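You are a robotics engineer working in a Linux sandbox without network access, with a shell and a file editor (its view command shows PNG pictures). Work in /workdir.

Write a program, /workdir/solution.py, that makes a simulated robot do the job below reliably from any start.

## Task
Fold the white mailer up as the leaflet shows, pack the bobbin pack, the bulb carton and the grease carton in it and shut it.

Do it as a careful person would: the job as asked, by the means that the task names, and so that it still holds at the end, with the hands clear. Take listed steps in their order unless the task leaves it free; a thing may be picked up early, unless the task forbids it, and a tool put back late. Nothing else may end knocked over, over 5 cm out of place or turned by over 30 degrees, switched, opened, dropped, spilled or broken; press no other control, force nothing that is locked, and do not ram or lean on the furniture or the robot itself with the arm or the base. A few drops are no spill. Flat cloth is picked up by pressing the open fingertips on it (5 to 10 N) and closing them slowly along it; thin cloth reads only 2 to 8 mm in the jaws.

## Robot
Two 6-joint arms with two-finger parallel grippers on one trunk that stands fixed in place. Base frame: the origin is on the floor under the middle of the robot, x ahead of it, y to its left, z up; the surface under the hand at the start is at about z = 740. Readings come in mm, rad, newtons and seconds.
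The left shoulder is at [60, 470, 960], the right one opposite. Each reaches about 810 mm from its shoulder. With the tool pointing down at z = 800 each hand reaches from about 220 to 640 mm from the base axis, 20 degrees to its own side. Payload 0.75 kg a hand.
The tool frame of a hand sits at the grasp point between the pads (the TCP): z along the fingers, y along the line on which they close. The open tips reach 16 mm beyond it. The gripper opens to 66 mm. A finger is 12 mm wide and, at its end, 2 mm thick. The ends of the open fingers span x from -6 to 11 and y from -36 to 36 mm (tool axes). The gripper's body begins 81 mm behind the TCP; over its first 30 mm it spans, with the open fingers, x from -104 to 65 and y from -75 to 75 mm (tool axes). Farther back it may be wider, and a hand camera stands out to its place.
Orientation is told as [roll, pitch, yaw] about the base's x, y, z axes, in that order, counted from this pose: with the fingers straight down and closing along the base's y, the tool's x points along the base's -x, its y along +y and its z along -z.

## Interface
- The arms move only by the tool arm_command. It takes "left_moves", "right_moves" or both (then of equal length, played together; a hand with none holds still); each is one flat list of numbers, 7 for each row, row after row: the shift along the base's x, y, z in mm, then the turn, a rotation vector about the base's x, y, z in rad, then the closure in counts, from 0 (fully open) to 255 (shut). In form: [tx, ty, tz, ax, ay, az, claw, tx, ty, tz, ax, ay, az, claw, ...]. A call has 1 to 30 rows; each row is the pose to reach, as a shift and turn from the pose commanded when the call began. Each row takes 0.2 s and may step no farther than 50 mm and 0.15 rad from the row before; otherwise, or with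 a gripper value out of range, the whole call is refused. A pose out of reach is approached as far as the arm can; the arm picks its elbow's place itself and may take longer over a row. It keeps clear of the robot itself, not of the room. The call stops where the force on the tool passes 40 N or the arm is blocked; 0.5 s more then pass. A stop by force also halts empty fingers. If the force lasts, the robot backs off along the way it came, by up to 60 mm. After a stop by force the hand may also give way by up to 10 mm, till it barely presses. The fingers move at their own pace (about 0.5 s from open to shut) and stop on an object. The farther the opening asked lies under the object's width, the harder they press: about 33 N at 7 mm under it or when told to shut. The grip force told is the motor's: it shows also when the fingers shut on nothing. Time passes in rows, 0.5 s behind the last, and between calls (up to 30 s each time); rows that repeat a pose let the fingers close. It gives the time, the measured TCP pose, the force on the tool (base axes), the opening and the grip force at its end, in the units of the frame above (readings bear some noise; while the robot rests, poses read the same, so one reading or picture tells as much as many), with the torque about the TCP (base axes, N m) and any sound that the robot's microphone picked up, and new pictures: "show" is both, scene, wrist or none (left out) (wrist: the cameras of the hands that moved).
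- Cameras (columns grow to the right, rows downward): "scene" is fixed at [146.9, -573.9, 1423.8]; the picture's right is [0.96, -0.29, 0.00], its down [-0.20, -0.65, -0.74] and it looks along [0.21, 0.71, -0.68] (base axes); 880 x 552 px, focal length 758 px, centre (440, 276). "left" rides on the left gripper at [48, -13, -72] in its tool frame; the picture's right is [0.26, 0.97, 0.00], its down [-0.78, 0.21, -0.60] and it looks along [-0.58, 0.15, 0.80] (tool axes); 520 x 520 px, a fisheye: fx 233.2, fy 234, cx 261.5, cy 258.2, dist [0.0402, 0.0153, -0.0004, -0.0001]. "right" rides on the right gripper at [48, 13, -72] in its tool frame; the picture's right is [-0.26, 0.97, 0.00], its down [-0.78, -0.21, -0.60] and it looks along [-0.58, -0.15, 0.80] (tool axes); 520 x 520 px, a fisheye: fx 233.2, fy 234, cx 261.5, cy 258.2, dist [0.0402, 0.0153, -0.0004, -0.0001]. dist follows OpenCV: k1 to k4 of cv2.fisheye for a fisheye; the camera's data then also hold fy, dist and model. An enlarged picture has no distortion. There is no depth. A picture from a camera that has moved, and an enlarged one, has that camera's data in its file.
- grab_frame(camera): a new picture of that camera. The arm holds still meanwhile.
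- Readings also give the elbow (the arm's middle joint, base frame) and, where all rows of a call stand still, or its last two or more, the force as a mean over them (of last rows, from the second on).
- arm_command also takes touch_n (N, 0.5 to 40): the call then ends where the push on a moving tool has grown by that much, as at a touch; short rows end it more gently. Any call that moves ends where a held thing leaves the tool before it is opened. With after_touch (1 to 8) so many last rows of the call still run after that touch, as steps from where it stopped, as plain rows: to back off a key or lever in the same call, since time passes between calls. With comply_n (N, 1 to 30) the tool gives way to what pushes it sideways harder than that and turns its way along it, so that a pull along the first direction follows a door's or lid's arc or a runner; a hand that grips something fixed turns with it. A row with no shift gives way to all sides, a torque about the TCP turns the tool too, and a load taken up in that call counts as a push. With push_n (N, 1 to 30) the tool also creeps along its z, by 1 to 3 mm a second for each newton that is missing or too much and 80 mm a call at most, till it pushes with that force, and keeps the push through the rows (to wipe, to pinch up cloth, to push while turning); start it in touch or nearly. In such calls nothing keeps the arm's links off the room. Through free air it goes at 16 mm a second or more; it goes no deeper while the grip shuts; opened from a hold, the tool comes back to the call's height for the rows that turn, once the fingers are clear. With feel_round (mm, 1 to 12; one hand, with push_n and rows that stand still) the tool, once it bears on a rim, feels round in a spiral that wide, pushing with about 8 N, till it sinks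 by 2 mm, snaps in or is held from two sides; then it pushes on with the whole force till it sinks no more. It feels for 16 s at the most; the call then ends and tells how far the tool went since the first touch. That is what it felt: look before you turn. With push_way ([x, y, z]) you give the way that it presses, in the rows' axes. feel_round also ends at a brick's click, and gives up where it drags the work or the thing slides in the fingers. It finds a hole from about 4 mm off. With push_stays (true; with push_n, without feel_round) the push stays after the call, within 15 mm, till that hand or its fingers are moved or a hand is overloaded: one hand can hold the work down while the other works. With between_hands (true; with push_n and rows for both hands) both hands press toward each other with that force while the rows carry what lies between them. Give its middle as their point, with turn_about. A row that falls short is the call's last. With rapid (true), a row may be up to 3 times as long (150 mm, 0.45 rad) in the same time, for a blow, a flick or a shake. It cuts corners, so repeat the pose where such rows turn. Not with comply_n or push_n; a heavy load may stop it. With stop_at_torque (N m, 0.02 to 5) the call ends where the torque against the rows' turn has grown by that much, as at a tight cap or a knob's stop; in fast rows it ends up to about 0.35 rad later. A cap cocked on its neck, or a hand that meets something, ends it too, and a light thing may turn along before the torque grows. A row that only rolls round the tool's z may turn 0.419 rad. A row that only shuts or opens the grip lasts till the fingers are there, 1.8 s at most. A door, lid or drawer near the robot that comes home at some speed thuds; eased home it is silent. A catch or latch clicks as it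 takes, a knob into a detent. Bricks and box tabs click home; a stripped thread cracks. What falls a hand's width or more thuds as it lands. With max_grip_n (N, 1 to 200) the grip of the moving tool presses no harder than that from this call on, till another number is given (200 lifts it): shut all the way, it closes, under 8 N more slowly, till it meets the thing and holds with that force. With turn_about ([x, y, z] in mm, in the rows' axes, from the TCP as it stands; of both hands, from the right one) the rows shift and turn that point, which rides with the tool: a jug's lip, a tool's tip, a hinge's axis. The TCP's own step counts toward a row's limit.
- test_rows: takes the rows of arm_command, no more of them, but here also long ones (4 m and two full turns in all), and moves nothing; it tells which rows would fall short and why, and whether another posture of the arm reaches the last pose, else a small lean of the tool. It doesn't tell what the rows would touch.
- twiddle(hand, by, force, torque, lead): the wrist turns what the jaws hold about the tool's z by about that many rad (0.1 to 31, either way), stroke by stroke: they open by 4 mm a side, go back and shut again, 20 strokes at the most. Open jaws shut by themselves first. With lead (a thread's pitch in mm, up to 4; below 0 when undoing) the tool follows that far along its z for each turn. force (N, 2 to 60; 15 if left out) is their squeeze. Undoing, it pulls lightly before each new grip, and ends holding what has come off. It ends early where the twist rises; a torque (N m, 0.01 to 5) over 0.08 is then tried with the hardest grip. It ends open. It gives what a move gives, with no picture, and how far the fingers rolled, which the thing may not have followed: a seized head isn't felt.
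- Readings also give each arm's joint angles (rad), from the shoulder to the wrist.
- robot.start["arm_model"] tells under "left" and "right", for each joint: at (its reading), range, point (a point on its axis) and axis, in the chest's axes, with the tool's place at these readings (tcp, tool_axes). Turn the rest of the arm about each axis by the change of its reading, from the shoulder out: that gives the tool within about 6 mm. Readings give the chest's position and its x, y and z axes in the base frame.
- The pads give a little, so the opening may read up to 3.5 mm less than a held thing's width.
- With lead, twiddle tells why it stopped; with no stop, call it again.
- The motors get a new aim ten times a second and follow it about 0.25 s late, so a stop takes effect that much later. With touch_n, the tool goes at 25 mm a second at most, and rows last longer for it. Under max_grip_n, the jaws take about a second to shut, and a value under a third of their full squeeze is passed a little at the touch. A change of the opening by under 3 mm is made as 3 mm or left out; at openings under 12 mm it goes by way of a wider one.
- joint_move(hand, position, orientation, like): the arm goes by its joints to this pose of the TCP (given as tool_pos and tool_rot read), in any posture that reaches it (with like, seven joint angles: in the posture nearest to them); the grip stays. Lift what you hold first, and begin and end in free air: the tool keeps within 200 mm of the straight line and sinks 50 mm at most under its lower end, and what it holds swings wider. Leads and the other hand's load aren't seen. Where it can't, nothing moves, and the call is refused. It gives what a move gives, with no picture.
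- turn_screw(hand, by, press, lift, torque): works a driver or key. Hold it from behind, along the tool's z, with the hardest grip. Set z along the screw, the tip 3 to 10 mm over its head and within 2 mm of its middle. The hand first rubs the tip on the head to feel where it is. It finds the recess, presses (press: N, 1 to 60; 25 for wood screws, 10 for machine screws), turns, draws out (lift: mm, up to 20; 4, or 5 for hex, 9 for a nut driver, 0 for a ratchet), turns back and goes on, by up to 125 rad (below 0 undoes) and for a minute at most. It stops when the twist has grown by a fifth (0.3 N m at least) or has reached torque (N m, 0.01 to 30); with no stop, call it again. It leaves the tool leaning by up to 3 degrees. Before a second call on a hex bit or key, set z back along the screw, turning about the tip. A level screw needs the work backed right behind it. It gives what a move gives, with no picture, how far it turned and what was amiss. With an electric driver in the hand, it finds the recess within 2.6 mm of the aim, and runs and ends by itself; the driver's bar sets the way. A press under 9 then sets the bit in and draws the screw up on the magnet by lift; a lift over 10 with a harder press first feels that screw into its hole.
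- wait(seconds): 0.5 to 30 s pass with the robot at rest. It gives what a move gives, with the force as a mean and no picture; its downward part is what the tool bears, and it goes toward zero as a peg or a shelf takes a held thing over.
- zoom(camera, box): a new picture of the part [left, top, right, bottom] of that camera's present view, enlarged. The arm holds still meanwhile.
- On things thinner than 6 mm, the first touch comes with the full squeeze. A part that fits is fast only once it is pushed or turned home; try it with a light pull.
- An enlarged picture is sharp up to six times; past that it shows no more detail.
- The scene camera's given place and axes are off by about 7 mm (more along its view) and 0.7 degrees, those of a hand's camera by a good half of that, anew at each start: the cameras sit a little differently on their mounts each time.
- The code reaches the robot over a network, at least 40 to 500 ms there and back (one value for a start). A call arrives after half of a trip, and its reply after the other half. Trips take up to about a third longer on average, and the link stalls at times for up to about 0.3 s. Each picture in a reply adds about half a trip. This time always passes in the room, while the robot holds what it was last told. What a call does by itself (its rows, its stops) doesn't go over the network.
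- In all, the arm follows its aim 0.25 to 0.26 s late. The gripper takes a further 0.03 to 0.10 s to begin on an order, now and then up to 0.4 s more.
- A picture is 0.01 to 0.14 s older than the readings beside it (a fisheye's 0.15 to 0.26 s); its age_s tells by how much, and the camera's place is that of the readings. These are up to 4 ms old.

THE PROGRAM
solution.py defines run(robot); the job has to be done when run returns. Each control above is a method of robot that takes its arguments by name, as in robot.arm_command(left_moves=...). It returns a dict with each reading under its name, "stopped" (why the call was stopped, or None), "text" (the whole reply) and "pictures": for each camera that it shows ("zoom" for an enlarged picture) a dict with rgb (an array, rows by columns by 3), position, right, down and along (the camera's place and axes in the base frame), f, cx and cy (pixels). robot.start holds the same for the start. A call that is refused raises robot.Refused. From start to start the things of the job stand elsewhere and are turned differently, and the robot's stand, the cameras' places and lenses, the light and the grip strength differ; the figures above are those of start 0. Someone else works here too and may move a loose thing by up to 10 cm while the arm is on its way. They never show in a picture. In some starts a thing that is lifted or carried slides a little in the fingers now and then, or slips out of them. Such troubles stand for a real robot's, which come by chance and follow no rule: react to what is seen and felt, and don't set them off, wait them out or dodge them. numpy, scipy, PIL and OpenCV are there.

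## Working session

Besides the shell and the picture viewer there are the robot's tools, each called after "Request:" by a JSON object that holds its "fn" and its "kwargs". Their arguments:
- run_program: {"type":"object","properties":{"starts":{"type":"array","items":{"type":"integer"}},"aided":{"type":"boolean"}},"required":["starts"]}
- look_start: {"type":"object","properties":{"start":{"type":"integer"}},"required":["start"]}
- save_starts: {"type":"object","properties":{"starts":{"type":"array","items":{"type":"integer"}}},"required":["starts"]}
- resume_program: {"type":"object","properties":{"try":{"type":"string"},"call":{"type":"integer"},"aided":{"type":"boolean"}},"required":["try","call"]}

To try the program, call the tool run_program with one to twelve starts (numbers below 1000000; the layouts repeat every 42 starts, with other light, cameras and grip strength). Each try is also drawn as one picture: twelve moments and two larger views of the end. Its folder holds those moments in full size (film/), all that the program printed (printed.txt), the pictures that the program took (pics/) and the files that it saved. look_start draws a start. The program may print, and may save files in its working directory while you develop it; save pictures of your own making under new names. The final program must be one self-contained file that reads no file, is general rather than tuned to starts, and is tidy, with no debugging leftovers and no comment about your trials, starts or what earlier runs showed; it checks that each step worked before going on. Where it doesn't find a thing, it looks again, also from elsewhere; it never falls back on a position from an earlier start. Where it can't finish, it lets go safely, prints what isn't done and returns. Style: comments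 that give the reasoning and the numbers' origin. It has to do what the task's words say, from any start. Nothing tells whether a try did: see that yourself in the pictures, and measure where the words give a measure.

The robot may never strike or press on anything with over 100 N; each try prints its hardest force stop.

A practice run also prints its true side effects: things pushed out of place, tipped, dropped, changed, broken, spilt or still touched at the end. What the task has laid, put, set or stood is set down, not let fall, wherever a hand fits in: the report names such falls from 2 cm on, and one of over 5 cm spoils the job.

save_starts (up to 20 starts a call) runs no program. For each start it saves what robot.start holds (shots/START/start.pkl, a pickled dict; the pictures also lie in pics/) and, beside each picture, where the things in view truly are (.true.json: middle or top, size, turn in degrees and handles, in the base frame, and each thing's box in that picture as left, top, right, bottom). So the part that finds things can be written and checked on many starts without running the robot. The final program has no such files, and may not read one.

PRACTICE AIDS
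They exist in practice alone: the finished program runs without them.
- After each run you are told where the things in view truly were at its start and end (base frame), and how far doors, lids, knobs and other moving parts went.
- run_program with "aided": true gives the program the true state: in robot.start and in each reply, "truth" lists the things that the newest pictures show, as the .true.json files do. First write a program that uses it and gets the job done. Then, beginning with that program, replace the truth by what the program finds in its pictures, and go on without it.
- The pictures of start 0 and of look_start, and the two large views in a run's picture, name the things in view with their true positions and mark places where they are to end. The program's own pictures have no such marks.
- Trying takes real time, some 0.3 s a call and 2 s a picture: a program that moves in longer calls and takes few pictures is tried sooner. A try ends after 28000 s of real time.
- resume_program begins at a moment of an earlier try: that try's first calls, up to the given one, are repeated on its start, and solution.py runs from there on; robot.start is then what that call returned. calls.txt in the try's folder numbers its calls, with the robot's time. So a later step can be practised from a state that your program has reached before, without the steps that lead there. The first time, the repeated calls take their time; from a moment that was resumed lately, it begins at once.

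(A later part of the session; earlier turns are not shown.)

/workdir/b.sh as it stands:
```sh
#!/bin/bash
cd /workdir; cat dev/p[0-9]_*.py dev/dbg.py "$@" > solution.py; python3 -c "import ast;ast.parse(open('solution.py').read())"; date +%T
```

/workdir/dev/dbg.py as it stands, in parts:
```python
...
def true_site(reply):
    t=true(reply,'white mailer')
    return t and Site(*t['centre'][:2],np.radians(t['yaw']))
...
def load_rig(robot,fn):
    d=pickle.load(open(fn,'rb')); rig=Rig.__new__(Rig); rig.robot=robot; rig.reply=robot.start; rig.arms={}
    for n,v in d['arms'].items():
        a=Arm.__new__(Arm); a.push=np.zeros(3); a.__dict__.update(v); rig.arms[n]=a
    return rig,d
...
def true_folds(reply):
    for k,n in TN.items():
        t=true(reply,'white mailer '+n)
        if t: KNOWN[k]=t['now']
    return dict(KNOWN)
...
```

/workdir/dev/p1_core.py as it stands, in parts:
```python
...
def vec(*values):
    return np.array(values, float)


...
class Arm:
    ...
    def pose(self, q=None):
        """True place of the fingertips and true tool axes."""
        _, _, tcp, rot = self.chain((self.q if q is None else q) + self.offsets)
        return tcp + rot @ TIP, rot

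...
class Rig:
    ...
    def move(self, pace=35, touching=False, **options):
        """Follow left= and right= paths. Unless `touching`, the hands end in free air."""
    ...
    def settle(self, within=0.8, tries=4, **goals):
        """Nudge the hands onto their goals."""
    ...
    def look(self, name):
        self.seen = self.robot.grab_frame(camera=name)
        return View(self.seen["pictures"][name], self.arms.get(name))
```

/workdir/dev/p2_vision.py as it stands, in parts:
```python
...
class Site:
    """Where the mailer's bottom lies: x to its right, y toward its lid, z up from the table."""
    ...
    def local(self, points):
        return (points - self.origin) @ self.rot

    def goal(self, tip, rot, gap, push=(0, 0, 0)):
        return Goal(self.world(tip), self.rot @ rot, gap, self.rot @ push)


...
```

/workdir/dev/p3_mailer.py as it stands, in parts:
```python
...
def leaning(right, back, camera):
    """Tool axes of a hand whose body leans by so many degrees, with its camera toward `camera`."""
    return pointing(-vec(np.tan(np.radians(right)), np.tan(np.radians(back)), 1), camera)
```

View /workdir/tmp/m.png

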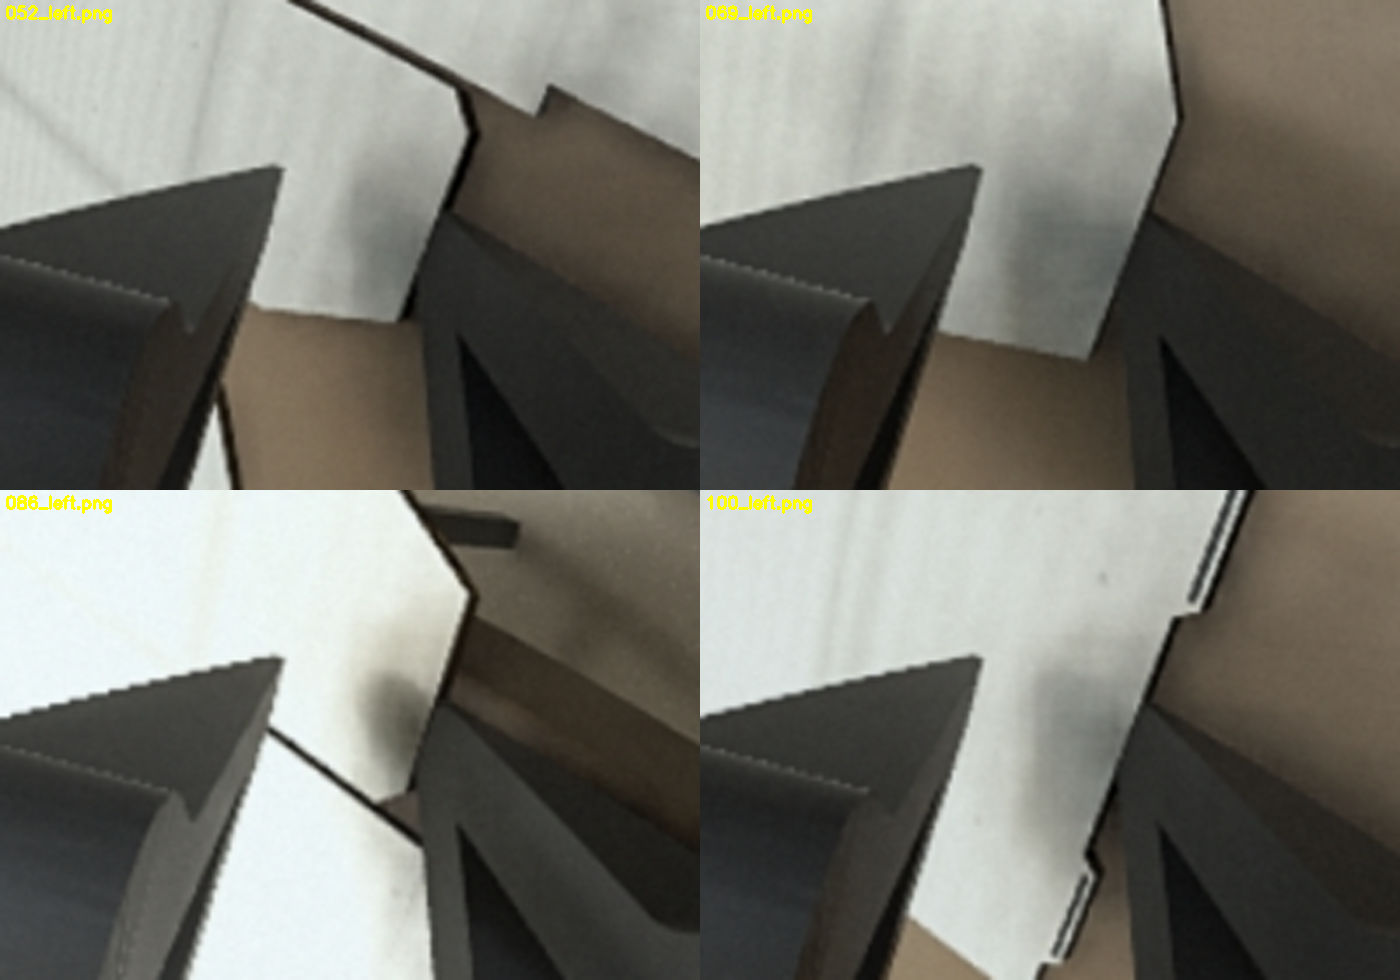

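```bash
cd /workdir && cat > dev/e9.py <<'E'
def run(robot):
    rig,d=load_rig(robot,'/workdir/dev/st39.pkl'); site=Site(320.3,114.2,np.radians(-89.8)); off=0
    for s,w,h in ((-1,'left','right'),(1,'right','left')):
        W,H=rig.arms[w],rig.arms[h]
        def rep(tag):
            f=true_folds(rig.reply); print('  ',tag,(site.local(W.pose()[0])+off)*(s,1,1),W.force,[round(f.get(k,0)) for k in keys],rig.reply['stopped'] or '')
        def hold(x,y,lean):
            RH=leaning(-s*lean,0,s*X); p=site.local(H.pose()[0])
            rig.move(**{h:[site.goal([*p[:2],70],RH,66),site.goal([-s*x,y,70],RH,66),site.goal([-s*x,y,12],RH,66)]})
            rig.move(**{h:[site.goal([-s*x,y,3],RH,66),site.goal([-s*x,y,3],RH,66,-18*Z)]},pace=4,touching=True)
        rig.move(**{h:site.goal([-s*120,50,100],leaning(-s*20,0,s*X),66)})
        rig.move(**{w:site.goal([s*150,0,100],leaning(0,0,-Y),20)})
        for lean,F,y,edge,hinge,yh,keys in ((8,6 if s<0 else 12,75,129.3,80,60,[('back ear',s)]),(15,12 if s<0 else 6,172,115.7,72.3,110,[('wing',s)]),(22,6 if s<0 else 12,-72,129.3,80,-10,[('front ear',s)]),(10,10 if s<0 else 5,0,193.4,140,0,[('outer',s),('top',s),('inner',s)])):
            if s>0 and y==172: lean=15; y=160
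            print(w,'lean',lean,'F',F,keys[-1])
            RR=leaning(s*lean,-12 if (s>0 and y>100) else 0,-Y if y>-50 else Y*1.0+s*X*0); gap=40 if lean<12 else 24; off=RR[:,1]*np.sign(RR[0,1])*s*gap/2
            if y<-50: RR=leaning(s*lean,0,-Y); off=RR[:,1]*np.sign(RR[0,1])*s*gap/2
            G=lambda x,z,f=(0,0,0): site.goal(vec(s*x,y,z)-off,RR,gap,vec(*f)*(s,1,1))
            try:
                rig.move(**{w:G(edge+10,80)})
                hold(55,yh,32 if yh>100 else 25); rig.look(w); site=true_site(rig.seen) or site
                rig.move(**{w:G(edge+7,12)}); rig.settle(**{w:G(edge+6,5)}); rig.move(**{w:[G(edge+5,0),G(edge+5,0,-2*Z)]},pace=3,touching=True)
                rig.move(**{w:[G(edge,0,-1*Z),G(edge,0,-F*X-Z)]},pace=3,touching=True); rep('in')
                def at(a):
                    a=np.radians(a); r=edge-hinge; return G(hinge+r*np.cos(a),r*np.sin(a),-F*vec(np.cos(a),0,np.sin(a)))
                rig.move(**{w:[at(a) for a in range(0,21,4)]},pace=8,touching=True); rep(20)
                rig.move(**{w:[at(a) for a in range(25,56,5)]},pace=8,touching=True); rep(55)
                rig.move(**{w:[G(edge,50),G(edge+10,80)]}); rep('free')
            except Unfinished as e: print(e)
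E
./b.sh dev/e9.py
```

```text
23:39:53
```

Request:
{"fn": "resume_program", "kwargs": {"try": "011_start39", "call": 30, "aided": true}}

```text
start 39: the program ran to its end; ended at 207 s after 114 calls; force stops 0; side effects: parcel is still touched; picture: runs/022_start39/film.png
truly, at the start (base frame, mm): white mailer middle [320.0, 115.0, 741.0], turned -90.0 degrees; bobbin pack middle [511.0, -94.0, 748.0], turned -104.0 degrees; white mailer inside top [324.0, 115.0, 743.0], turned -90.0 degrees; bulb carton middle [423.0, -125.0, 753.0], turned 169.0 degrees; grease carton middle [324.0, -195.0, 750.0], turned -52.0 degrees; white mailer left back ear middle [399.0, 219.0, 741.0], turned to 0.0 degrees (shut 90.0, open 0.0); white mailer back wall middle [400.0, 115.0, 741.0], turned to -0.0 degrees (shut 90.0, open 0.0); white mailer left outer wall middle [319.0, 225.0, 741.0], turned to -0.0 degrees (shut 90.0, open 0.0); white mailer left lid wing middle [480.0, 207.0, 741.0], turned to 0.0 degrees (shut 90.0, open 0.0); white mailer left wall top middle [319.0, 255.0, 741.0], turned to 0.0 degrees (shut 90.0, open 0.0); white mailer lid middle [479.0, 115.0, 741.0], turned to -0.0 degrees (shut 90.0, open 0.0); white mailer left inner wall middle [319.0, 284.0, 741.0], turned to 0.0 degrees (shut 90.0, open 0.0); white mailer left front ear middle [240.0, 218.0, 741.0], turned to -0.0 degrees (shut 90.0, open 0.0); white mailer front wall middle [239.0, 115.0, 741.0], turned to -0.0 degrees (shut 90.0, open 0.0); white mailer right back ear middle [399.0, 12.0, 741.0], turned to 0.0 degrees (shut 90.0, open 0.0); white mailer right lid wing middle [480.0, 24.0, 741.0], turned to 0.0 degrees (shut 90.0, open 0.0)
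truly, at the end (base frame, mm): white mailer middle [307.0, 93.0, 741.0], turned -86.0 degrees; bobbin pack middle [511.0, -94.0, 748.0], turned -104.0 degrees; white mailer inside top [311.0, 94.0, 743.0], turned -86.0 degrees; bulb carton middle [423.0, -125.0, 753.0], turned 169.0 degrees; grease carton middle [324.0, -195.0, 750.0], turned -52.0 degrees; white mailer left outer wall middle [299.0, 203.0, 741.0], turned to 0.0 degrees (shut 90.0, open 0.0); white mailer left wall top middle [297.0, 233.0, 742.0], turned to 9.8 degrees (shut 90.0, open 0.0); white mailer left back ear middle [379.0, 201.0, 750.0], turned to 20.1 degrees (shut 90.0, open 0.0); white mailer left front ear middle [221.0, 191.0, 743.0], turned to 4.0 degrees (shut 90.0, open 0.0); white mailer right inner wall middle [319.0, -75.0, 742.0], turned to -1.0 degrees (shut 90.0, open 0.0); white mailer front wall middle [227.0, 88.0, 742.0], turned to 0.0 degrees (shut 90.0, open 0.0); white mailer back wall middle [387.0, 99.0, 741.0], turned to 0.0 degrees (shut 90.0, open 0.0); white mailer left inner wall middle [295.0, 261.0, 748.0], turned to 2.7 degrees (shut 90.0, open 0.0); white mailer right wall top middle [317.0, -46.0, 742.0], turned to 1.0 degrees (shut 90.0, open 0.0); white mailer right outer wall middle [315.0, -16.0, 742.0], turned to 0.0 degrees (shut 90.0, open 0.0); white mailer right back ear middle [393.0, -4.0, 742.0], turned to 0.1 degrees (shut 90.0, open 0.0)
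truly, parts that move: white mailer left back ear turns from 90 (shut) to 0 (open) degrees: 0 at the start, 0 to 49.3 on the way, 20.1 at the end; white mailer back wall turns from 90 (shut) to 0 (open) degrees: -0 at the start, -0 to -0 on the way, 0 at the end; white mailer left outer wall turns from 90 (shut) to 0 (open) degrees: -0 at the start, -0 to 3.7 on the way, 0 at the end; white mailer left lid wing turns from 90 (shut) to 0 (open) degrees: 0 at the start, 0 to 0.2 on the way, 0.2 at the end; white mailer left wall top turns from 90 (shut) to 0 (open) degrees: 0 at the start, 0 to 31 on the way, 9.8 at the end; white mailer lid turns from 90 (shut) to 0 (open) degrees: -0 at the start, -0 to -0 on the way, 0 at the end; white mailer left inner wall turns from 90 (shut) to 0 (open) degrees: 0 at the start, 0 to 17.6 on the way, 2.7 at the end; white mailer left front ear turns from 90 (shut) to 0 (open) degrees: -0 at the start, -0 to 19.7 on the way, 4 at the end
left lean 8 F 6 ('back ear', -1)
   in [130.6  72.8  -0.4] [-7.4  8.2  3.7] [0] 
   20 [128.4  73.2  15.2] [-1.1  4.7 -5.4] [18] 
   55 [113.6  73.2  37.6] [-2.2  4.8 -2.7] [49] 
   free [139.9  73.9  80.4] [ 7.1 -4.9 -2.9] [20] 
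left lean 15 F 12 ('wing', -1)
   in [115.4 171.2   0. ] [-10.6   9.6   3.1] [0] 
   20 [ 97.6 164.   14. ] [-1.9  1.3 -4.5] [0] 
   55 [ 91.5 163.3  27.5] [-0.8  0.3 -4.9] [0] 
   free [125.7 172.1  79.3] [ 9.3 -5.3 -3. ] [0] 
left lean 22 F 6 ('front ear', -1)
   in [130.6 -70.4  -0.2] [-3.7  9.1  6.8] [0] 
   20 [127.7 -70.7  16.9] [-0.2  7.6 -4.6] [20] 
   55 [107.8 -71.9  40.1] [-0.5  0.8 -4.7] [4] 
   free [139.6 -70.2  82.6] [ 3.7 -4.  -3. ] [4] 
left lean 10 F 10 ('inner', -1)
   in [194.1   0.3  -0.6] [-2.7  8.   6.8] [0, 0, 0] 
   20 [192.6   0.   16.3] [-1.  8. -6.] [4, 6, 5] 
   55 [176.3   0.4  41.3] [-0.8  6.8 -2.8] [0, 31, 18] 
   free [202.8   2.   81.1] [ 2.5 -1.3 -3.9] [0, 10, 3] 
right lean 8 F 12 ('back ear', 1)
   in [124.7  73.7   0.8] [ -6.2 -13.8   2.2] [0] 
   20 [124.   72.9  10.7] [ 0.9 -2.4 -5.8] [12] 
   55 [103.7  67.7  33. ] [ -8.9 -14.6   1.4] [0] 
   free [140.5  75.4  77. ] [ 8.3 12.1 -2.4] [0] 
right lean 15 F 6 ('wing', 1)
   in [110.9 158.9   1.3] [-10.8 -13.3   4.2] [0] 
   20 [107.2 154.5   8.2] [ 0.2  0.2 -5.5] [0] 
   55 [ 95.7 153.9  29.8] [-10.7 -15.1   2.3] [0] 
   free [127.9 160.3  75.3] [10.6 12.2 -3.3] [0] 
right lean 22 F 12 ('front ear', 1)
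   in [120.8 -72.6   5.7] [-2.8 -4.6  2.5] [0] 
   20 [120.8 -73.8  19.3] [ 1.  -2.3 -5.9] [0] 
   55 [108.9 -75.7  37.3] [-2.3 -5.6 -0.6] [0] 
   free [139.1 -72.1  79.5] [ 4.3  7.9 -3.8] [0] 
right lean 10 F 5 ('inner', 1)
   in [189.9  -0.1  -0.1] [-4.7 -8.4  2.9] [0, 0, 0] 
   20 [188.9  -0.2  14.8] [-0.3 -3.1 -5.9] [5, 3, 2] 
   55 [179.5   0.8  36.8] [ -5.8 -15.4   2.5] [5, 17, 15] 
   free [201.7   0.7  79.9] [ 5.6  8.  -2.8] [0, 1, -1]
```

```bash
cd /workdir && ls && ls dev tmp runs && cat b.sh && wc -l dev/*.py tmp/*.py
```

```text
b.sh
dev
pics
runs
shots
solution.py
start0
tmp
dev:
base0.py
dbg.py
e1.py
e2.py
e3.py
e4.py
e5.py
e6.py
e7.py
e8.py
e9.py
p1_core.py
p2_vision.py
p3_mailer.py
st39.pkl

runs:
002_start1
005_start1
006_start1
007_start39
007_start9
008_start1
009_start3
010_start39
011_start39
012_start39
013_start39
014_start39
015_start1
016_start39
017_start39
018_start39
019_start39
020_start39
021_start39
022_start39

tmp:
a.py
cal.pkl
cam.py
clear.py
fit0.py
fr.py
fr2.py
geo.py
hand.png
kin.py
left.png
lib.py
m.png
m2.png
mosaic.py
o.txt
r.png
rect.py
right.png
z.png
#!/bin/bash
cd /workdir; cat dev/p[0-9]_*.py dev/dbg.py "$@" > solution.py; python3 -c "import ast;ast.parse(open('solution.py').read())"; date +%T
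   27 dev/base0.py
   34 dev/dbg.py
   17 dev/e1.py
   18 dev/e2.py
   26 dev/e3.py
   24 dev/e4.py
   19 dev/e5.py
   23 dev/e6.py
   12 dev/e7.py
   31 dev/e8.py
   29 dev/e9.py
  261 dev/p1_core.py
  144 dev/p2_vision.py
   48 dev/p3_mailer.py
    4 tmp/a.py
   11 tmp/cam.py
   62 tmp/clear.py
   72 tmp/fit0.py
   29 tmp/fr.py
   13 tmp/fr2.py
   17 tmp/geo.py
   44 tmp/kin.py
   12 tmp/lib.py
   15 tmp/mosaic.py
    9 tmp/rect.py
 1001 total
```

```bash
cd /workdir && cat dev/p1_core.py
```

```text
from collections import namedtuple

import cv2
import numpy as np
from scipy.ndimage import map_coordinates
from scipy.optimize import least_squares
from scipy.spatial.transform import Rotation

HANDS = ("left", "right")
X, Y, Z = np.eye(3)


# ---------------------------------------------------------------- geometry

def vec(*values):
    return np.array(values, float)


def unit(v):
    return np.asarray(v, float) / np.linalg.norm(v)


def turn(v):
    """Rotation matrix of a rotation vector (Rodrigues)."""
    angle = np.sqrt(v[0] * v[0] + v[1] * v[1] + v[2] * v[2])
    if angle < 1e-12:
        return np.eye(3)
    k = np.array([[0, -v[2], v[1]], [v[2], 0, -v[0]], [-v[1], v[0], 0]]) / angle
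    return np.eye(3) + np.sin(angle) * k + (1 - np.cos(angle)) * (k @ k)


def about(axis, degrees):
    return turn(unit(axis) * np.radians(degrees))


def rotvec(matrix):
    return Rotation.from_matrix(matrix).as_rotvec()


def tool_axes(reading):
    """Columns: the tool's x, y, z for a [roll, pitch, yaw] reading."""
    return Rotation.from_euler("xyz", reading).as_matrix() @ np.diag([-1.0, 1.0, -1.0])


def camera_axes(picture):
    axes = np.column_stack([picture[k] for k in ("right", "down", "along")])
    return Rotation.from_matrix(axes).as_matrix()


def pointing(way, side):
    """Tool axes with the fingers along `way` and the camera toward `side`."""
    z = unit(way)
    x = unit(side - z * (z @ side))
    return np.column_stack([x, np.cross(z, x), z])


# ---------------------------------------------------------------- arms

class Unfinished(Exception):
    """A step failed and could not be mended."""


JOINTS = [0, 1, 3, 4, 5, 6]      # the third of the seven readings is a dummy
TIP = vec(2.3, 0, 16)
SLACK = vec(4.5, 10, 7, 2.5, 2, 5.5) * 1e-3
SAG = vec(5.5, 2.75, 2.9, 11.5, 11.5, 14) * 1e-3
Goal = namedtuple("Goal", "tip rot gap push", defaults=[np.zeros(3)])


class Arm:
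    """One arm: its chain, its calibration and what it was last told."""

    def __init__(self, name, start):
        model = start["arm_model"][name]
        chest = vec(*start["chest position"])
        self.name = name
        self.rest = vec(*model["at"])[JOINTS]
        self.limits = np.array(model["range"])[JOINTS]
        self.points = np.array(model["point"])[JOINTS] + chest
        self.axes = np.array([unit(model["axis"][j]) for j in JOINTS])
        self.tcp = vec(*model["tcp"]) + chest
        self.frame = Rotation.from_matrix(np.array(model["tool_axes"]).T).as_matrix()
        self.offsets = np.zeros(6)       # true joint angles less the readings
        self.mount = np.zeros(6)         # the camera's shift and turn, tool axes
        self.gap = start[name + "_grip_width"]
        self.push = np.zeros(3)
        self.q = self.rest.copy()
        self.read(start)
        self.lag = np.zeros(6)           # where in its slack each joint's command stands
        self.order = self.q + self.sag(self.q)
        self.aim = self.q.copy()         # where the last path was to end
        picture = start["pictures"][name]
        _, _, tcp, rot = self.chain(self.q)
        self.lens = (rot.T @ (picture["position"] - tcp), rot.T @ camera_axes(picture))

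    def chain(self, q):
        """Joint points, joint axes, TCP and tool axes at the angles q."""
        rot, shift = np.eye(3), np.zeros(3)
        points, axes = np.empty((6, 3)), np.empty((6, 3))
        for j in range(6):
            points[j], axes[j] = rot @ self.points[j] + shift, rot @ self.axes[j]
            rot = rot @ turn(self.axes[j] * (q[j] - self.rest[j]))
            shift = points[j] - rot @ self.points[j]
        return points, axes, rot @ self.tcp + shift, rot @ self.frame

    def solve(self, tcp, rot, q):
        """Joint angles near q for a TCP pose, or None."""
        for _ in range(40):
            points, axes, at, now = self.chain(q)
            miss = np.r_[(tcp - at) / 200, rotvec(rot @ now.T)]
            if np.abs(miss).max() < 2e-5:
                return q
            jac = np.vstack([np.cross(axes, at - points).T / 200, axes.T])
            step = np.linalg.solve(jac.T @ jac + 1e-6 * np.eye(6), jac.T @ miss)
            q = q + step * min(1, 0.3 / np.abs(step).max())
        return None

    def load(self, q):
        points, axes, tcp, rot = self.chain(q)
        masses = [(1, 0.79, points[1] + 0.75 * (points[2] - points[1])),
                  (2, 0.32, (points[2] + points[3]) / 2), (3, 0.41, (points[3] + points[4]) / 2),
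                  (5, 0.70, tcp + rot @ vec(-20, 0, -100))]
        return vec(*[sum(np.cross(at - points[j], vec(0, 0, -9.81e-3 * kg)) @ axes[j]
                         for last, kg, at in masses if last >= j) for j in range(6)])

    def sag(self, q, push=None):
        """How far each joint's command must lie ahead to bear the arm and to push."""
        torque = -self.load(q)
        if push is not None:
            points, axes, tcp, rot = self.chain(q)
            torque += np.cross(axes, tcp + rot @ TIP - points) @ push / 1000
        return SAG * torque

    def read(self, reply):
        """Joint angles from the TCP reading, which is finer than their own."""
        coarse = vec(*reply[self.name + "_joint angles"])[JOINTS]
        points, axes, tcp, rot = self.chain(coarse)
        miss = vec(*reply[self.name + "_tool_pos"]) - tcp
        jac = np.cross(axes, tcp - points).T
        self.q = coarse + jac.T @ np.linalg.solve(jac @ jac.T + 100 * np.eye(3), miss)
        self.width = reply[self.name + "_grip_width"]
        self.force = vec(*reply[self.name + "_wrist_force"])

    def pose(self, q=None):
        """True place of the fingertips and true tool axes."""
        _, _, tcp, rot = self.chain((self.q if q is None else q) + self.offsets)
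        return tcp + rot @ TIP, rot

    def angles(self, tip, rot, near):
        """Joint readings that put the fingertips there."""
        q = self.solve(tip - rot @ TIP, rot, near + self.offsets)
        if q is None:
            raise Unfinished(f"the {self.name} arm cannot reach {np.round(tip)}")
        return q - self.offsets

    def camera(self, q, offsets=None, mount=None):
        """True place and axes of the hand's camera."""
        offsets = self.offsets if offsets is None else offsets
        mount = self.mount if mount is None else mount
        _, _, tcp, rot = self.chain(q + offsets)
        return tcp + rot @ (self.lens[0] + mount[:3]), rot @ turn(mount[3:]) @ self.lens[1]

    def rows(self, steps):
        """Rows of one call that lead the joints through (angles, gap, push) steps."""
        _, _, tcp0, rot0 = self.chain(self.order)
        rows = []
        for q, gap, push in steps:
            self.lag = np.clip(self.lag + 8 * (q - self.aim), -SLACK, SLACK)
            self.aim, self.gap, self.push = q, gap, push
            self.order = q + self.sag(q, push) + self.lag
            _, _, tcp, rot = self.chain(self.order)
            claw = np.clip(255 * (1 - gap / 66), 0, 255)
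            rows += [*(tcp - tcp0), *rotvec(rot @ rot0.T), round(claw)]
        return [float(v) for v in rows]

    def take_stock(self, before):
        """After a free move: the command is whatever explains the readings."""
        moved = self.q - before
        lag = np.clip(self.order - self.sag(self.q) - self.q, -SLACK, SLACK)
        driven = (np.abs(moved) > 3e-3) & (np.abs(self.lag) >= SLACK)
        self.lag = np.where(driven, self.lag, lag)
        self.aim, self.push = self.q.copy(), np.zeros(3)
        self.order = self.q + self.sag(self.q) + self.lag


class Rig:
    """Both arms, moved along paths of (fingertip place, tool axes, gap)."""

    def __init__(self, robot):
        self.robot = robot
        self.arms = {name: Arm(name, robot.start) for name in HANDS}
        self.reply = robot.start

    def note(self, reply):
        self.reply = reply
        for arm in self.arms.values():
            arm.read(reply)

    def plan(self, paths, pace):
        """Cut the paths into rows of at most `pace` mm; hands keep in step."""
        plans = {name: [] for name in paths}
        last = {name: Goal(*arm.pose(arm.aim), arm.gap, arm.push) for name, arm in self.arms.items()}
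        for k in range(max(map(len, paths.values()))):
            goals = {name: path[min(k, len(path) - 1)] for name, path in paths.items()}
            swings = {name: rotvec(goals[name].rot @ last[name].rot.T) for name in paths}
            count = max(max(np.linalg.norm(goals[name].tip - last[name].tip) / pace,
                            np.linalg.norm(goals[name].push - last[name].push) / 5,
                            np.linalg.norm(swings[name]) / min(0.11, pace / 100)) for name in paths)
            count = max(1, int(np.ceil(count)))
            for name, steps in plans.items():
                arm, old, new = self.arms[name], last[name], goals[name]
                for t in np.arange(1, count + 1) / count:
                    near = steps[-1][0] if steps else arm.aim
                    q = arm.angles(old.tip + t * (new.tip - old.tip), turn(t * swings[name]) @ old.rot, near)
                    if np.abs(q - near).max() > 0.7 or (q < arm.limits[:, 0]).any() or (q > arm.limits[:, 1]).any():
                        raise Unfinished(f"the {name} arm's joints do not allow the way to {np.round(new.tip)}")
                    steps.append((q, old.gap + t * (new.gap - old.gap), old.push + t * (new.push - old.push)))
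            last = goals
        return plans

    def move(self, pace=35, touching=False, **options):
        """Follow left= and right= paths. Unless `touching`, the hands end in free air."""
        paths = {name: options.pop(name) for name in HANDS if name in options}
        paths = {name: path if isinstance(path, list) else [path] for name, path in paths.items()}
        plans = self.plan(paths, pace)
        for first in range(0, len(next(iter(plans.values()))), 30):
            before = {name: self.arms[name].q for name in plans}
            rows = {name + "_moves": self.arms[name].rows(steps[first:first + 30]) for name, steps in plans.items()}
            self.note(self.robot.arm_command(**rows, **options))
            stopped = self.reply["stopped"] or "out of reach" in self.reply["text"]
            if stopped or not touching:
                for name in plans:
                    self.arms[name].take_stock(before[name])
            if stopped:
                return False
        return True

    def settle(self, within=0.8, tries=4, **goals):
        """Nudge the hands onto their goals."""
        for _ in range(tries):
            off = {name: goal for name, goal in goals.items()
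                   if np.linalg.norm(self.arms[name].pose()[0] - goal[0]) > within}
            if not off:
                break
            self.move(**off)

    def joint_move(self, name, goal, like=None):
        arm = self.arms[name]
        q = arm.angles(goal[0], goal[1], arm.q if like is None else like)
        order = q + arm.sag(q)
        _, _, tcp, rot = arm.chain(order)
        angles = Rotation.from_matrix(rot @ np.diag([-1.0, 1.0, -1.0])).as_euler("xyz")
        before = arm.q
        self.note(self.robot.joint_move(hand=name, position=tcp.tolist(), orientation=angles.tolist(),
                                        like=np.insert(order, 2, 0).tolist()))
        arm.order, arm.lag = order, np.zeros(6)
        arm.take_stock(before)

    def look(self, name):
        self.seen = self.robot.grab_frame(camera=name)
        return View(self.seen["pictures"][name], self.arms.get(name))
```

```bash
cd /workdir && cat dev/p2_vision.py dev/p3_mailer.py dev/dbg.py
```

```text
# ---------------------------------------------------------------- seeing

TABLE = 740.0
CARD = 3.0


class View:
    """A picture together with the camera that took it."""

    def __init__(self, picture, arm=None):
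        self.picture, self.arm = picture, arm
        self.rgb = picture["rgb"].astype(np.float32)
        if arm is not None:
            rot = camera_axes(picture) @ arm.lens[1].T
            q = arm.solve(picture["position"] - rot @ arm.lens[0], rot, arm.q)
            self.q, self.width = arm.q.copy() if q is None else q, arm.width

    def camera(self):
        if self.arm is None:
            return self.picture["position"], camera_axes(self.picture)
        return self.arm.camera(self.q)

    def project(self, points, camera=None):
        place, axes = self.camera() if camera is None else camera
        p, local = self.picture, (points - place) @ axes
        if p.get("model") == "fisheye":
            radius = np.hypot(local[..., 0], local[..., 1]) + 1e-9
            angle = np.arctan2(radius, local[..., 2])
            scale = angle * np.polyval([*p["dist"][::-1], 1], angle ** 2) / radius
        else:
            scale = 1 / np.maximum(local[..., 2], 1e-3)
        return np.stack([p["cx"] + p["f"] * scale * local[..., 0],
                         p["cy"] + p.get("fy", p["f"]) * scale * local[..., 1]], -1)

    def sample(self, channel, pixels):
        return map_coordinates(self.rgb[..., channel], [pixels[..., 1], pixels[..., 0]], order=1)


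RIM = [[(11, -106), (80, -106)],
       [(81, -104.2), (104.5, -102.2), (129.3, -88), (129.3, -60)],
       [(137, -51.2), (193.4, -47.6), (193.4, -40)], [(193.4, -16), (193.4, 16)],
       [(193.4, 40), (193.4, 47.6), (137, 51.2)],
       [(129.3, 60), (129.3, 88), (104.5, 102.2), (81, 104.2)],
       [(115.7, 156), (115.7, 189.4), (73, 204.2)], [(67.3, 213), (67.3, 238)], [(48, 258), (0, 258)]]
SLOTS = [[(74.3, y), (74.3, y + 22.5), (78.5, y + 22.5), (78.5, y), (74.3, y)] for y in (17, -39.5)]


def rim_points(lines, step=4):
    """Points along the right half's lines and their mirror images, with outward normals."""
    points, normals = [], []
    for line in lines:
        for a, b in zip(np.array(line, float), np.array(line[1:], float)):
            count, way = max(1, int(np.linalg.norm(b - a) / step)), unit(b - a)
            for t in (np.arange(count) + 0.5) / count:
                x, y = a + t * (b - a)
                points += [(x, y, CARD), (-x, y, CARD)]
                normals += [(way[1], -way[0], 0), (-way[1], -way[0], 0)]
    return np.array(points), np.array(normals)


class Site:
    """Where the mailer's bottom lies: x to its right, y toward its lid, z up from the table."""

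    def __init__(self, x, y, yaw):
        self.values = vec(x, y, yaw)
        self.origin, self.rot = vec(x, y, TABLE), turn(Z * yaw)

    def world(self, points):
        return np.asarray(points, float) @ self.rot.T + self.origin

    def local(self, points):
        return (points - self.origin) @ self.rot

    def goal(self, tip, rot, gap, push=(0, 0, 0)):
        return Goal(self.world(tip), self.rot @ rot, gap, self.rot @ push)


def find_edges(view, camera, points, normals, reach, holes=False):
    """Seek the step from white card to table across each point's edge."""
    pixels = view.project(points, camera)
    along = view.project(points + 0.5 * np.cross(normals, Z), camera) - pixels
    across = np.stack([-along[:, 1], along[:, 0]], 1) / np.linalg.norm(along, axis=1)[:, None]
    across *= np.sign(((view.project(points + 0.5 * normals, camera) - pixels) * across).sum(1))[:, None]
    steps = np.arange(-reach - 3, reach + 3.01, 0.5)
    lines = pixels[:, None] + steps[None, :, None] * across[:, None]
    blue, red = view.sample(2, lines), view.sample(0, lines)
    drop, fits = np.zeros_like(blue), np.zeros(blue.shape, bool)
    drop[:, 2:-2] = blue[:, :-4] - blue[:, 4:]
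    fits[:, 6:-6] = (blue[:, :-12] > 110) & ((red[:, 12:] > 70) | holes)
    best = (drop * fits * np.exp(-0.5 * (steps / reach) ** 2)).argmax(1).clip(1, len(steps) - 2)
    rows = np.arange(len(best))
    a, b, c = drop[rows, best - 1], drop[rows, best], drop[rows, best + 1]
    shift = steps[best] + 0.5 * np.clip(0.5 * (a - c) / np.minimum(a - 2 * b + c, -1e-6), -1, 1)
    found = fits[rows, best] & (b > 20)
    if view.arm is not None:
        found &= np.hypot(*(pixels - 260).T) < 255
    return found, (pixels + across * shift[:, None])[found], across[found]


def match_blank(view, site, reaches=(28, 20, 12, 8, 5, 3, 3)):
    """Pair the flat blank's rim with edges in the picture, letting the camera give way."""
    place, axes = view.camera()
    rim, slots = rim_points(RIM), rim_points(SLOTS)
    points, normals = np.vstack([rim[0], slots[0]]), np.vstack([rim[1], slots[1]])
    holes = np.arange(len(points)) >= len(rim[0])
    change = np.zeros(6)
    for reach in reaches:
        used = ~holes | (reach <= 5)
        world = site.world(points[used])
        camera = place + change[:3], turn(change[3:]) @ axes
        found, pixels, across = find_edges(view, camera, world, normals[used] @ site.rot.T, reach, holes[used, None])

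        def misses(c):
            seen = view.project(world[found], (place + c[:3], turn(c[3:]) @ axes))
            return np.r_[((seen - pixels) * across).sum(1), c[:3] / 30, c[3:] / 0.2]

        change = least_squares(misses, change, loss="cauchy", f_scale=max(reach / 4, 0.5),
                               x_scale=[1, 1, 1, 0.005, 0.005, 0.005]).x
    good = np.abs(misses(change)[:-6]) < 0.8
    if good.sum() < 70 or good.mean() < 0.7:
        return None
    return view, points[found][good], pixels[good], across[good]


def calibrate(arms, sites, matches):
    """Fit joint offsets, camera mounts and the blank's sites to all matches (site number, match)."""
    spread = np.tile(np.r_[np.radians([2, 1.5, 1.5, 4, 4, 4]), [3] * 3, np.radians([0.4] * 3)], 2)

    def misses(v):
        out = [v[:24] / spread]
        for number, (view, points, pixels, across) in matches:
            own = v[12 * HANDS.index(view.arm.name):][:12]
            camera = view.arm.camera(view.q, own[:6], own[6:])
            seen = view.project(Site(*v[24 + 3 * number:][:3]).world(points), camera)
            out.append(((seen - pixels) * across).sum(1) * 0.7)
        return np.concatenate(out)

    first = np.concatenate([np.r_[arms[n].offsets, arms[n].mount] for n in HANDS] + [s.values for s in sites])
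    fit = least_squares(misses, first, x_scale=np.r_[spread, np.tile([3, 3, 0.02], len(sites))])
    for k, name in enumerate(HANDS):
        arms[name].offsets, arms[name].mount = fit.x[12 * k:][:6], fit.x[12 * k + 6:][:6]
    return [Site(*values) for values in fit.x[24:].reshape(-1, 3)], np.sqrt(np.mean(fit.fun[24:] ** 2)) / 0.7


# ---------------------------------------------------------------- the mailer

def mirrored(half):
    return half + [(-x, y) for x, y in half[::-1]]


# name: (the panel it hangs on, a point of its crease, the way it points when flat, outline)
PANELS = {
    "base": (None, None, None, mirrored([(83.3, -54), (83.3, 54)])),
    "front": ("base", (0, -54), -Y, mirrored([(0, -95.5), (7.4, -98.6), (10.5, -106), (80, -106), (80, -54)])),
    "back": ("base", (0, 54), Y, mirrored([(80, 54), (80, 107)])),
    "lid": ("back", (0, 107), Y, mirrored([(72.3, 107), (72.3, 211.5)])),
    "flap": ("lid", (0, 211.5), Y, mirrored([(67.3, 211.5), (67.3, 240), (62, 252.7), (49.3, 258)])),
}
EAR = [(80, 56.5), (126, 56.5), (129.3, 60), (129.3, 88), (104.5, 102.2), (80, 104.2)]
for _side in (-1, 1):
    for _name, _parent, _x, _outline in [
            ("front ear", "front", 80, [(x, -y) for x, y in EAR[::-1]]),
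            ("back ear", "back", 80, EAR),
            ("outer", "base", 83.3, [(83.3, -55), (136.4, -55), (136.4, 55), (83.3, 55)]),
            ("top", ("outer", _side), 136.4, [(136.4, -51.2), (143.1, -51.2), (143.1, 51.2), (136.4, 51.2)]),
            ("inner", ("top", _side), 143.1, [(143.1, -51), (193.4, -47.6), (193.4, 47.6), (143.1, 51)]),
            ("wing", "lid", 72.3, [(72.3, 110), (89, 113.5), (103, 123), (112.5, 137), (115.7, 154),
                                   (115.7, 189.4), (72.3, 204.2)])]:
        PANELS[_name, _side] = (_parent, (_side * _x, 0), _side * X,
                                [(_side * x, y) for x, y in _outline[::_side]])


def panel_frame(name, folds):
    """Rotation and shift that take a panel from the flat blank to where `folds` (degrees) put it."""
    parent, crease, way, _ = PANELS[name]
    if parent is None:
        return np.eye(3), np.zeros(3)
    rot, shift = panel_frame(parent, folds)
    own, crease = about(np.cross(way, Z), folds.get(name, 0)), vec(*crease, CARD / 2)
    return rot @ own, shift + rot @ (crease - own @ crease)


def folded(name, points, folds):
    rot, shift = panel_frame(name, folds)
    return np.asarray(points, float) @ rot.T + shift


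def leaning(right, back, camera):
    """Tool axes of a hand whose body leans by so many degrees, with its camera toward `camera`."""
    return pointing(-vec(np.tan(np.radians(right)), np.tan(np.radians(back)), 1), camera)


import pickle, os, sys
np.set_printoptions(precision=1, suppress=True, linewidth=160)
def true(reply,name):
    for t in reply.get('truth') or []:
        if t['name']==name: return t
def true_site(reply):
    t=true(reply,'white mailer')
    return t and Site(*t['centre'][:2],np.radians(t['yaw']))
SHORT=lambda n:''.join({'left':'L','right':'R'}.get(w,w[:3].capitalize()) for w in n.split()[2:] if w!='wall')
def angles(reply):
    m=true(reply,'white mailer')
    s=f"[{m['centre']} {m['yaw']:.0f} t{m['tilt']}] " if m else ''
    return s+' '.join(f"{SHORT(t['name'])}={t['now']:.0f}" for t in sorted(reply.get('truth') or [],key=lambda t:t['name']) if 'now' in t and abs(t['now'])>1.5)
def save_state(rig,fn,**extra):
    pickle.dump(dict(arms={n:dict(a.__dict__) for n,a in rig.arms.items()},**extra),open(fn,'wb'))
def load_rig(robot,fn):
    d=pickle.load(open(fn,'rb')); rig=Rig.__new__(Rig); rig.robot=robot; rig.reply=robot.start; rig.arms={}
    for n,v in d['arms'].items():
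        a=Arm.__new__(Arm); a.push=np.zeros(3); a.__dict__.update(v); rig.arms[n]=a
    return rig,d
TN={'front':'front wall','back':'back wall','lid':'lid','flap':'tuck flap'}
for _s,_w in((-1,'left'),(1,'right')):
    for _k,_n in (('front ear','front ear'),('back ear','back ear'),('outer','outer wall'),('top','wall top'),('inner','inner wall'),('wing','lid wing')): TN[_k,_s]=_w+' '+_n
KNOWN={}
def true_folds(reply):
    for k,n in TN.items():
        t=true(reply,'white mailer '+n)
        if t: KNOWN[k]=t['now']
    return dict(KNOWN)
def torques(rig,h):
    a=rig.arms[h]; P,A,t,r=a.chain(a.q); w=vec(*rig.reply[h+'_torque'])
    return np.cross(A,t-P)@a.force/1000+A@w,(a.order-a.q-a.sag(a.q))*1000
```

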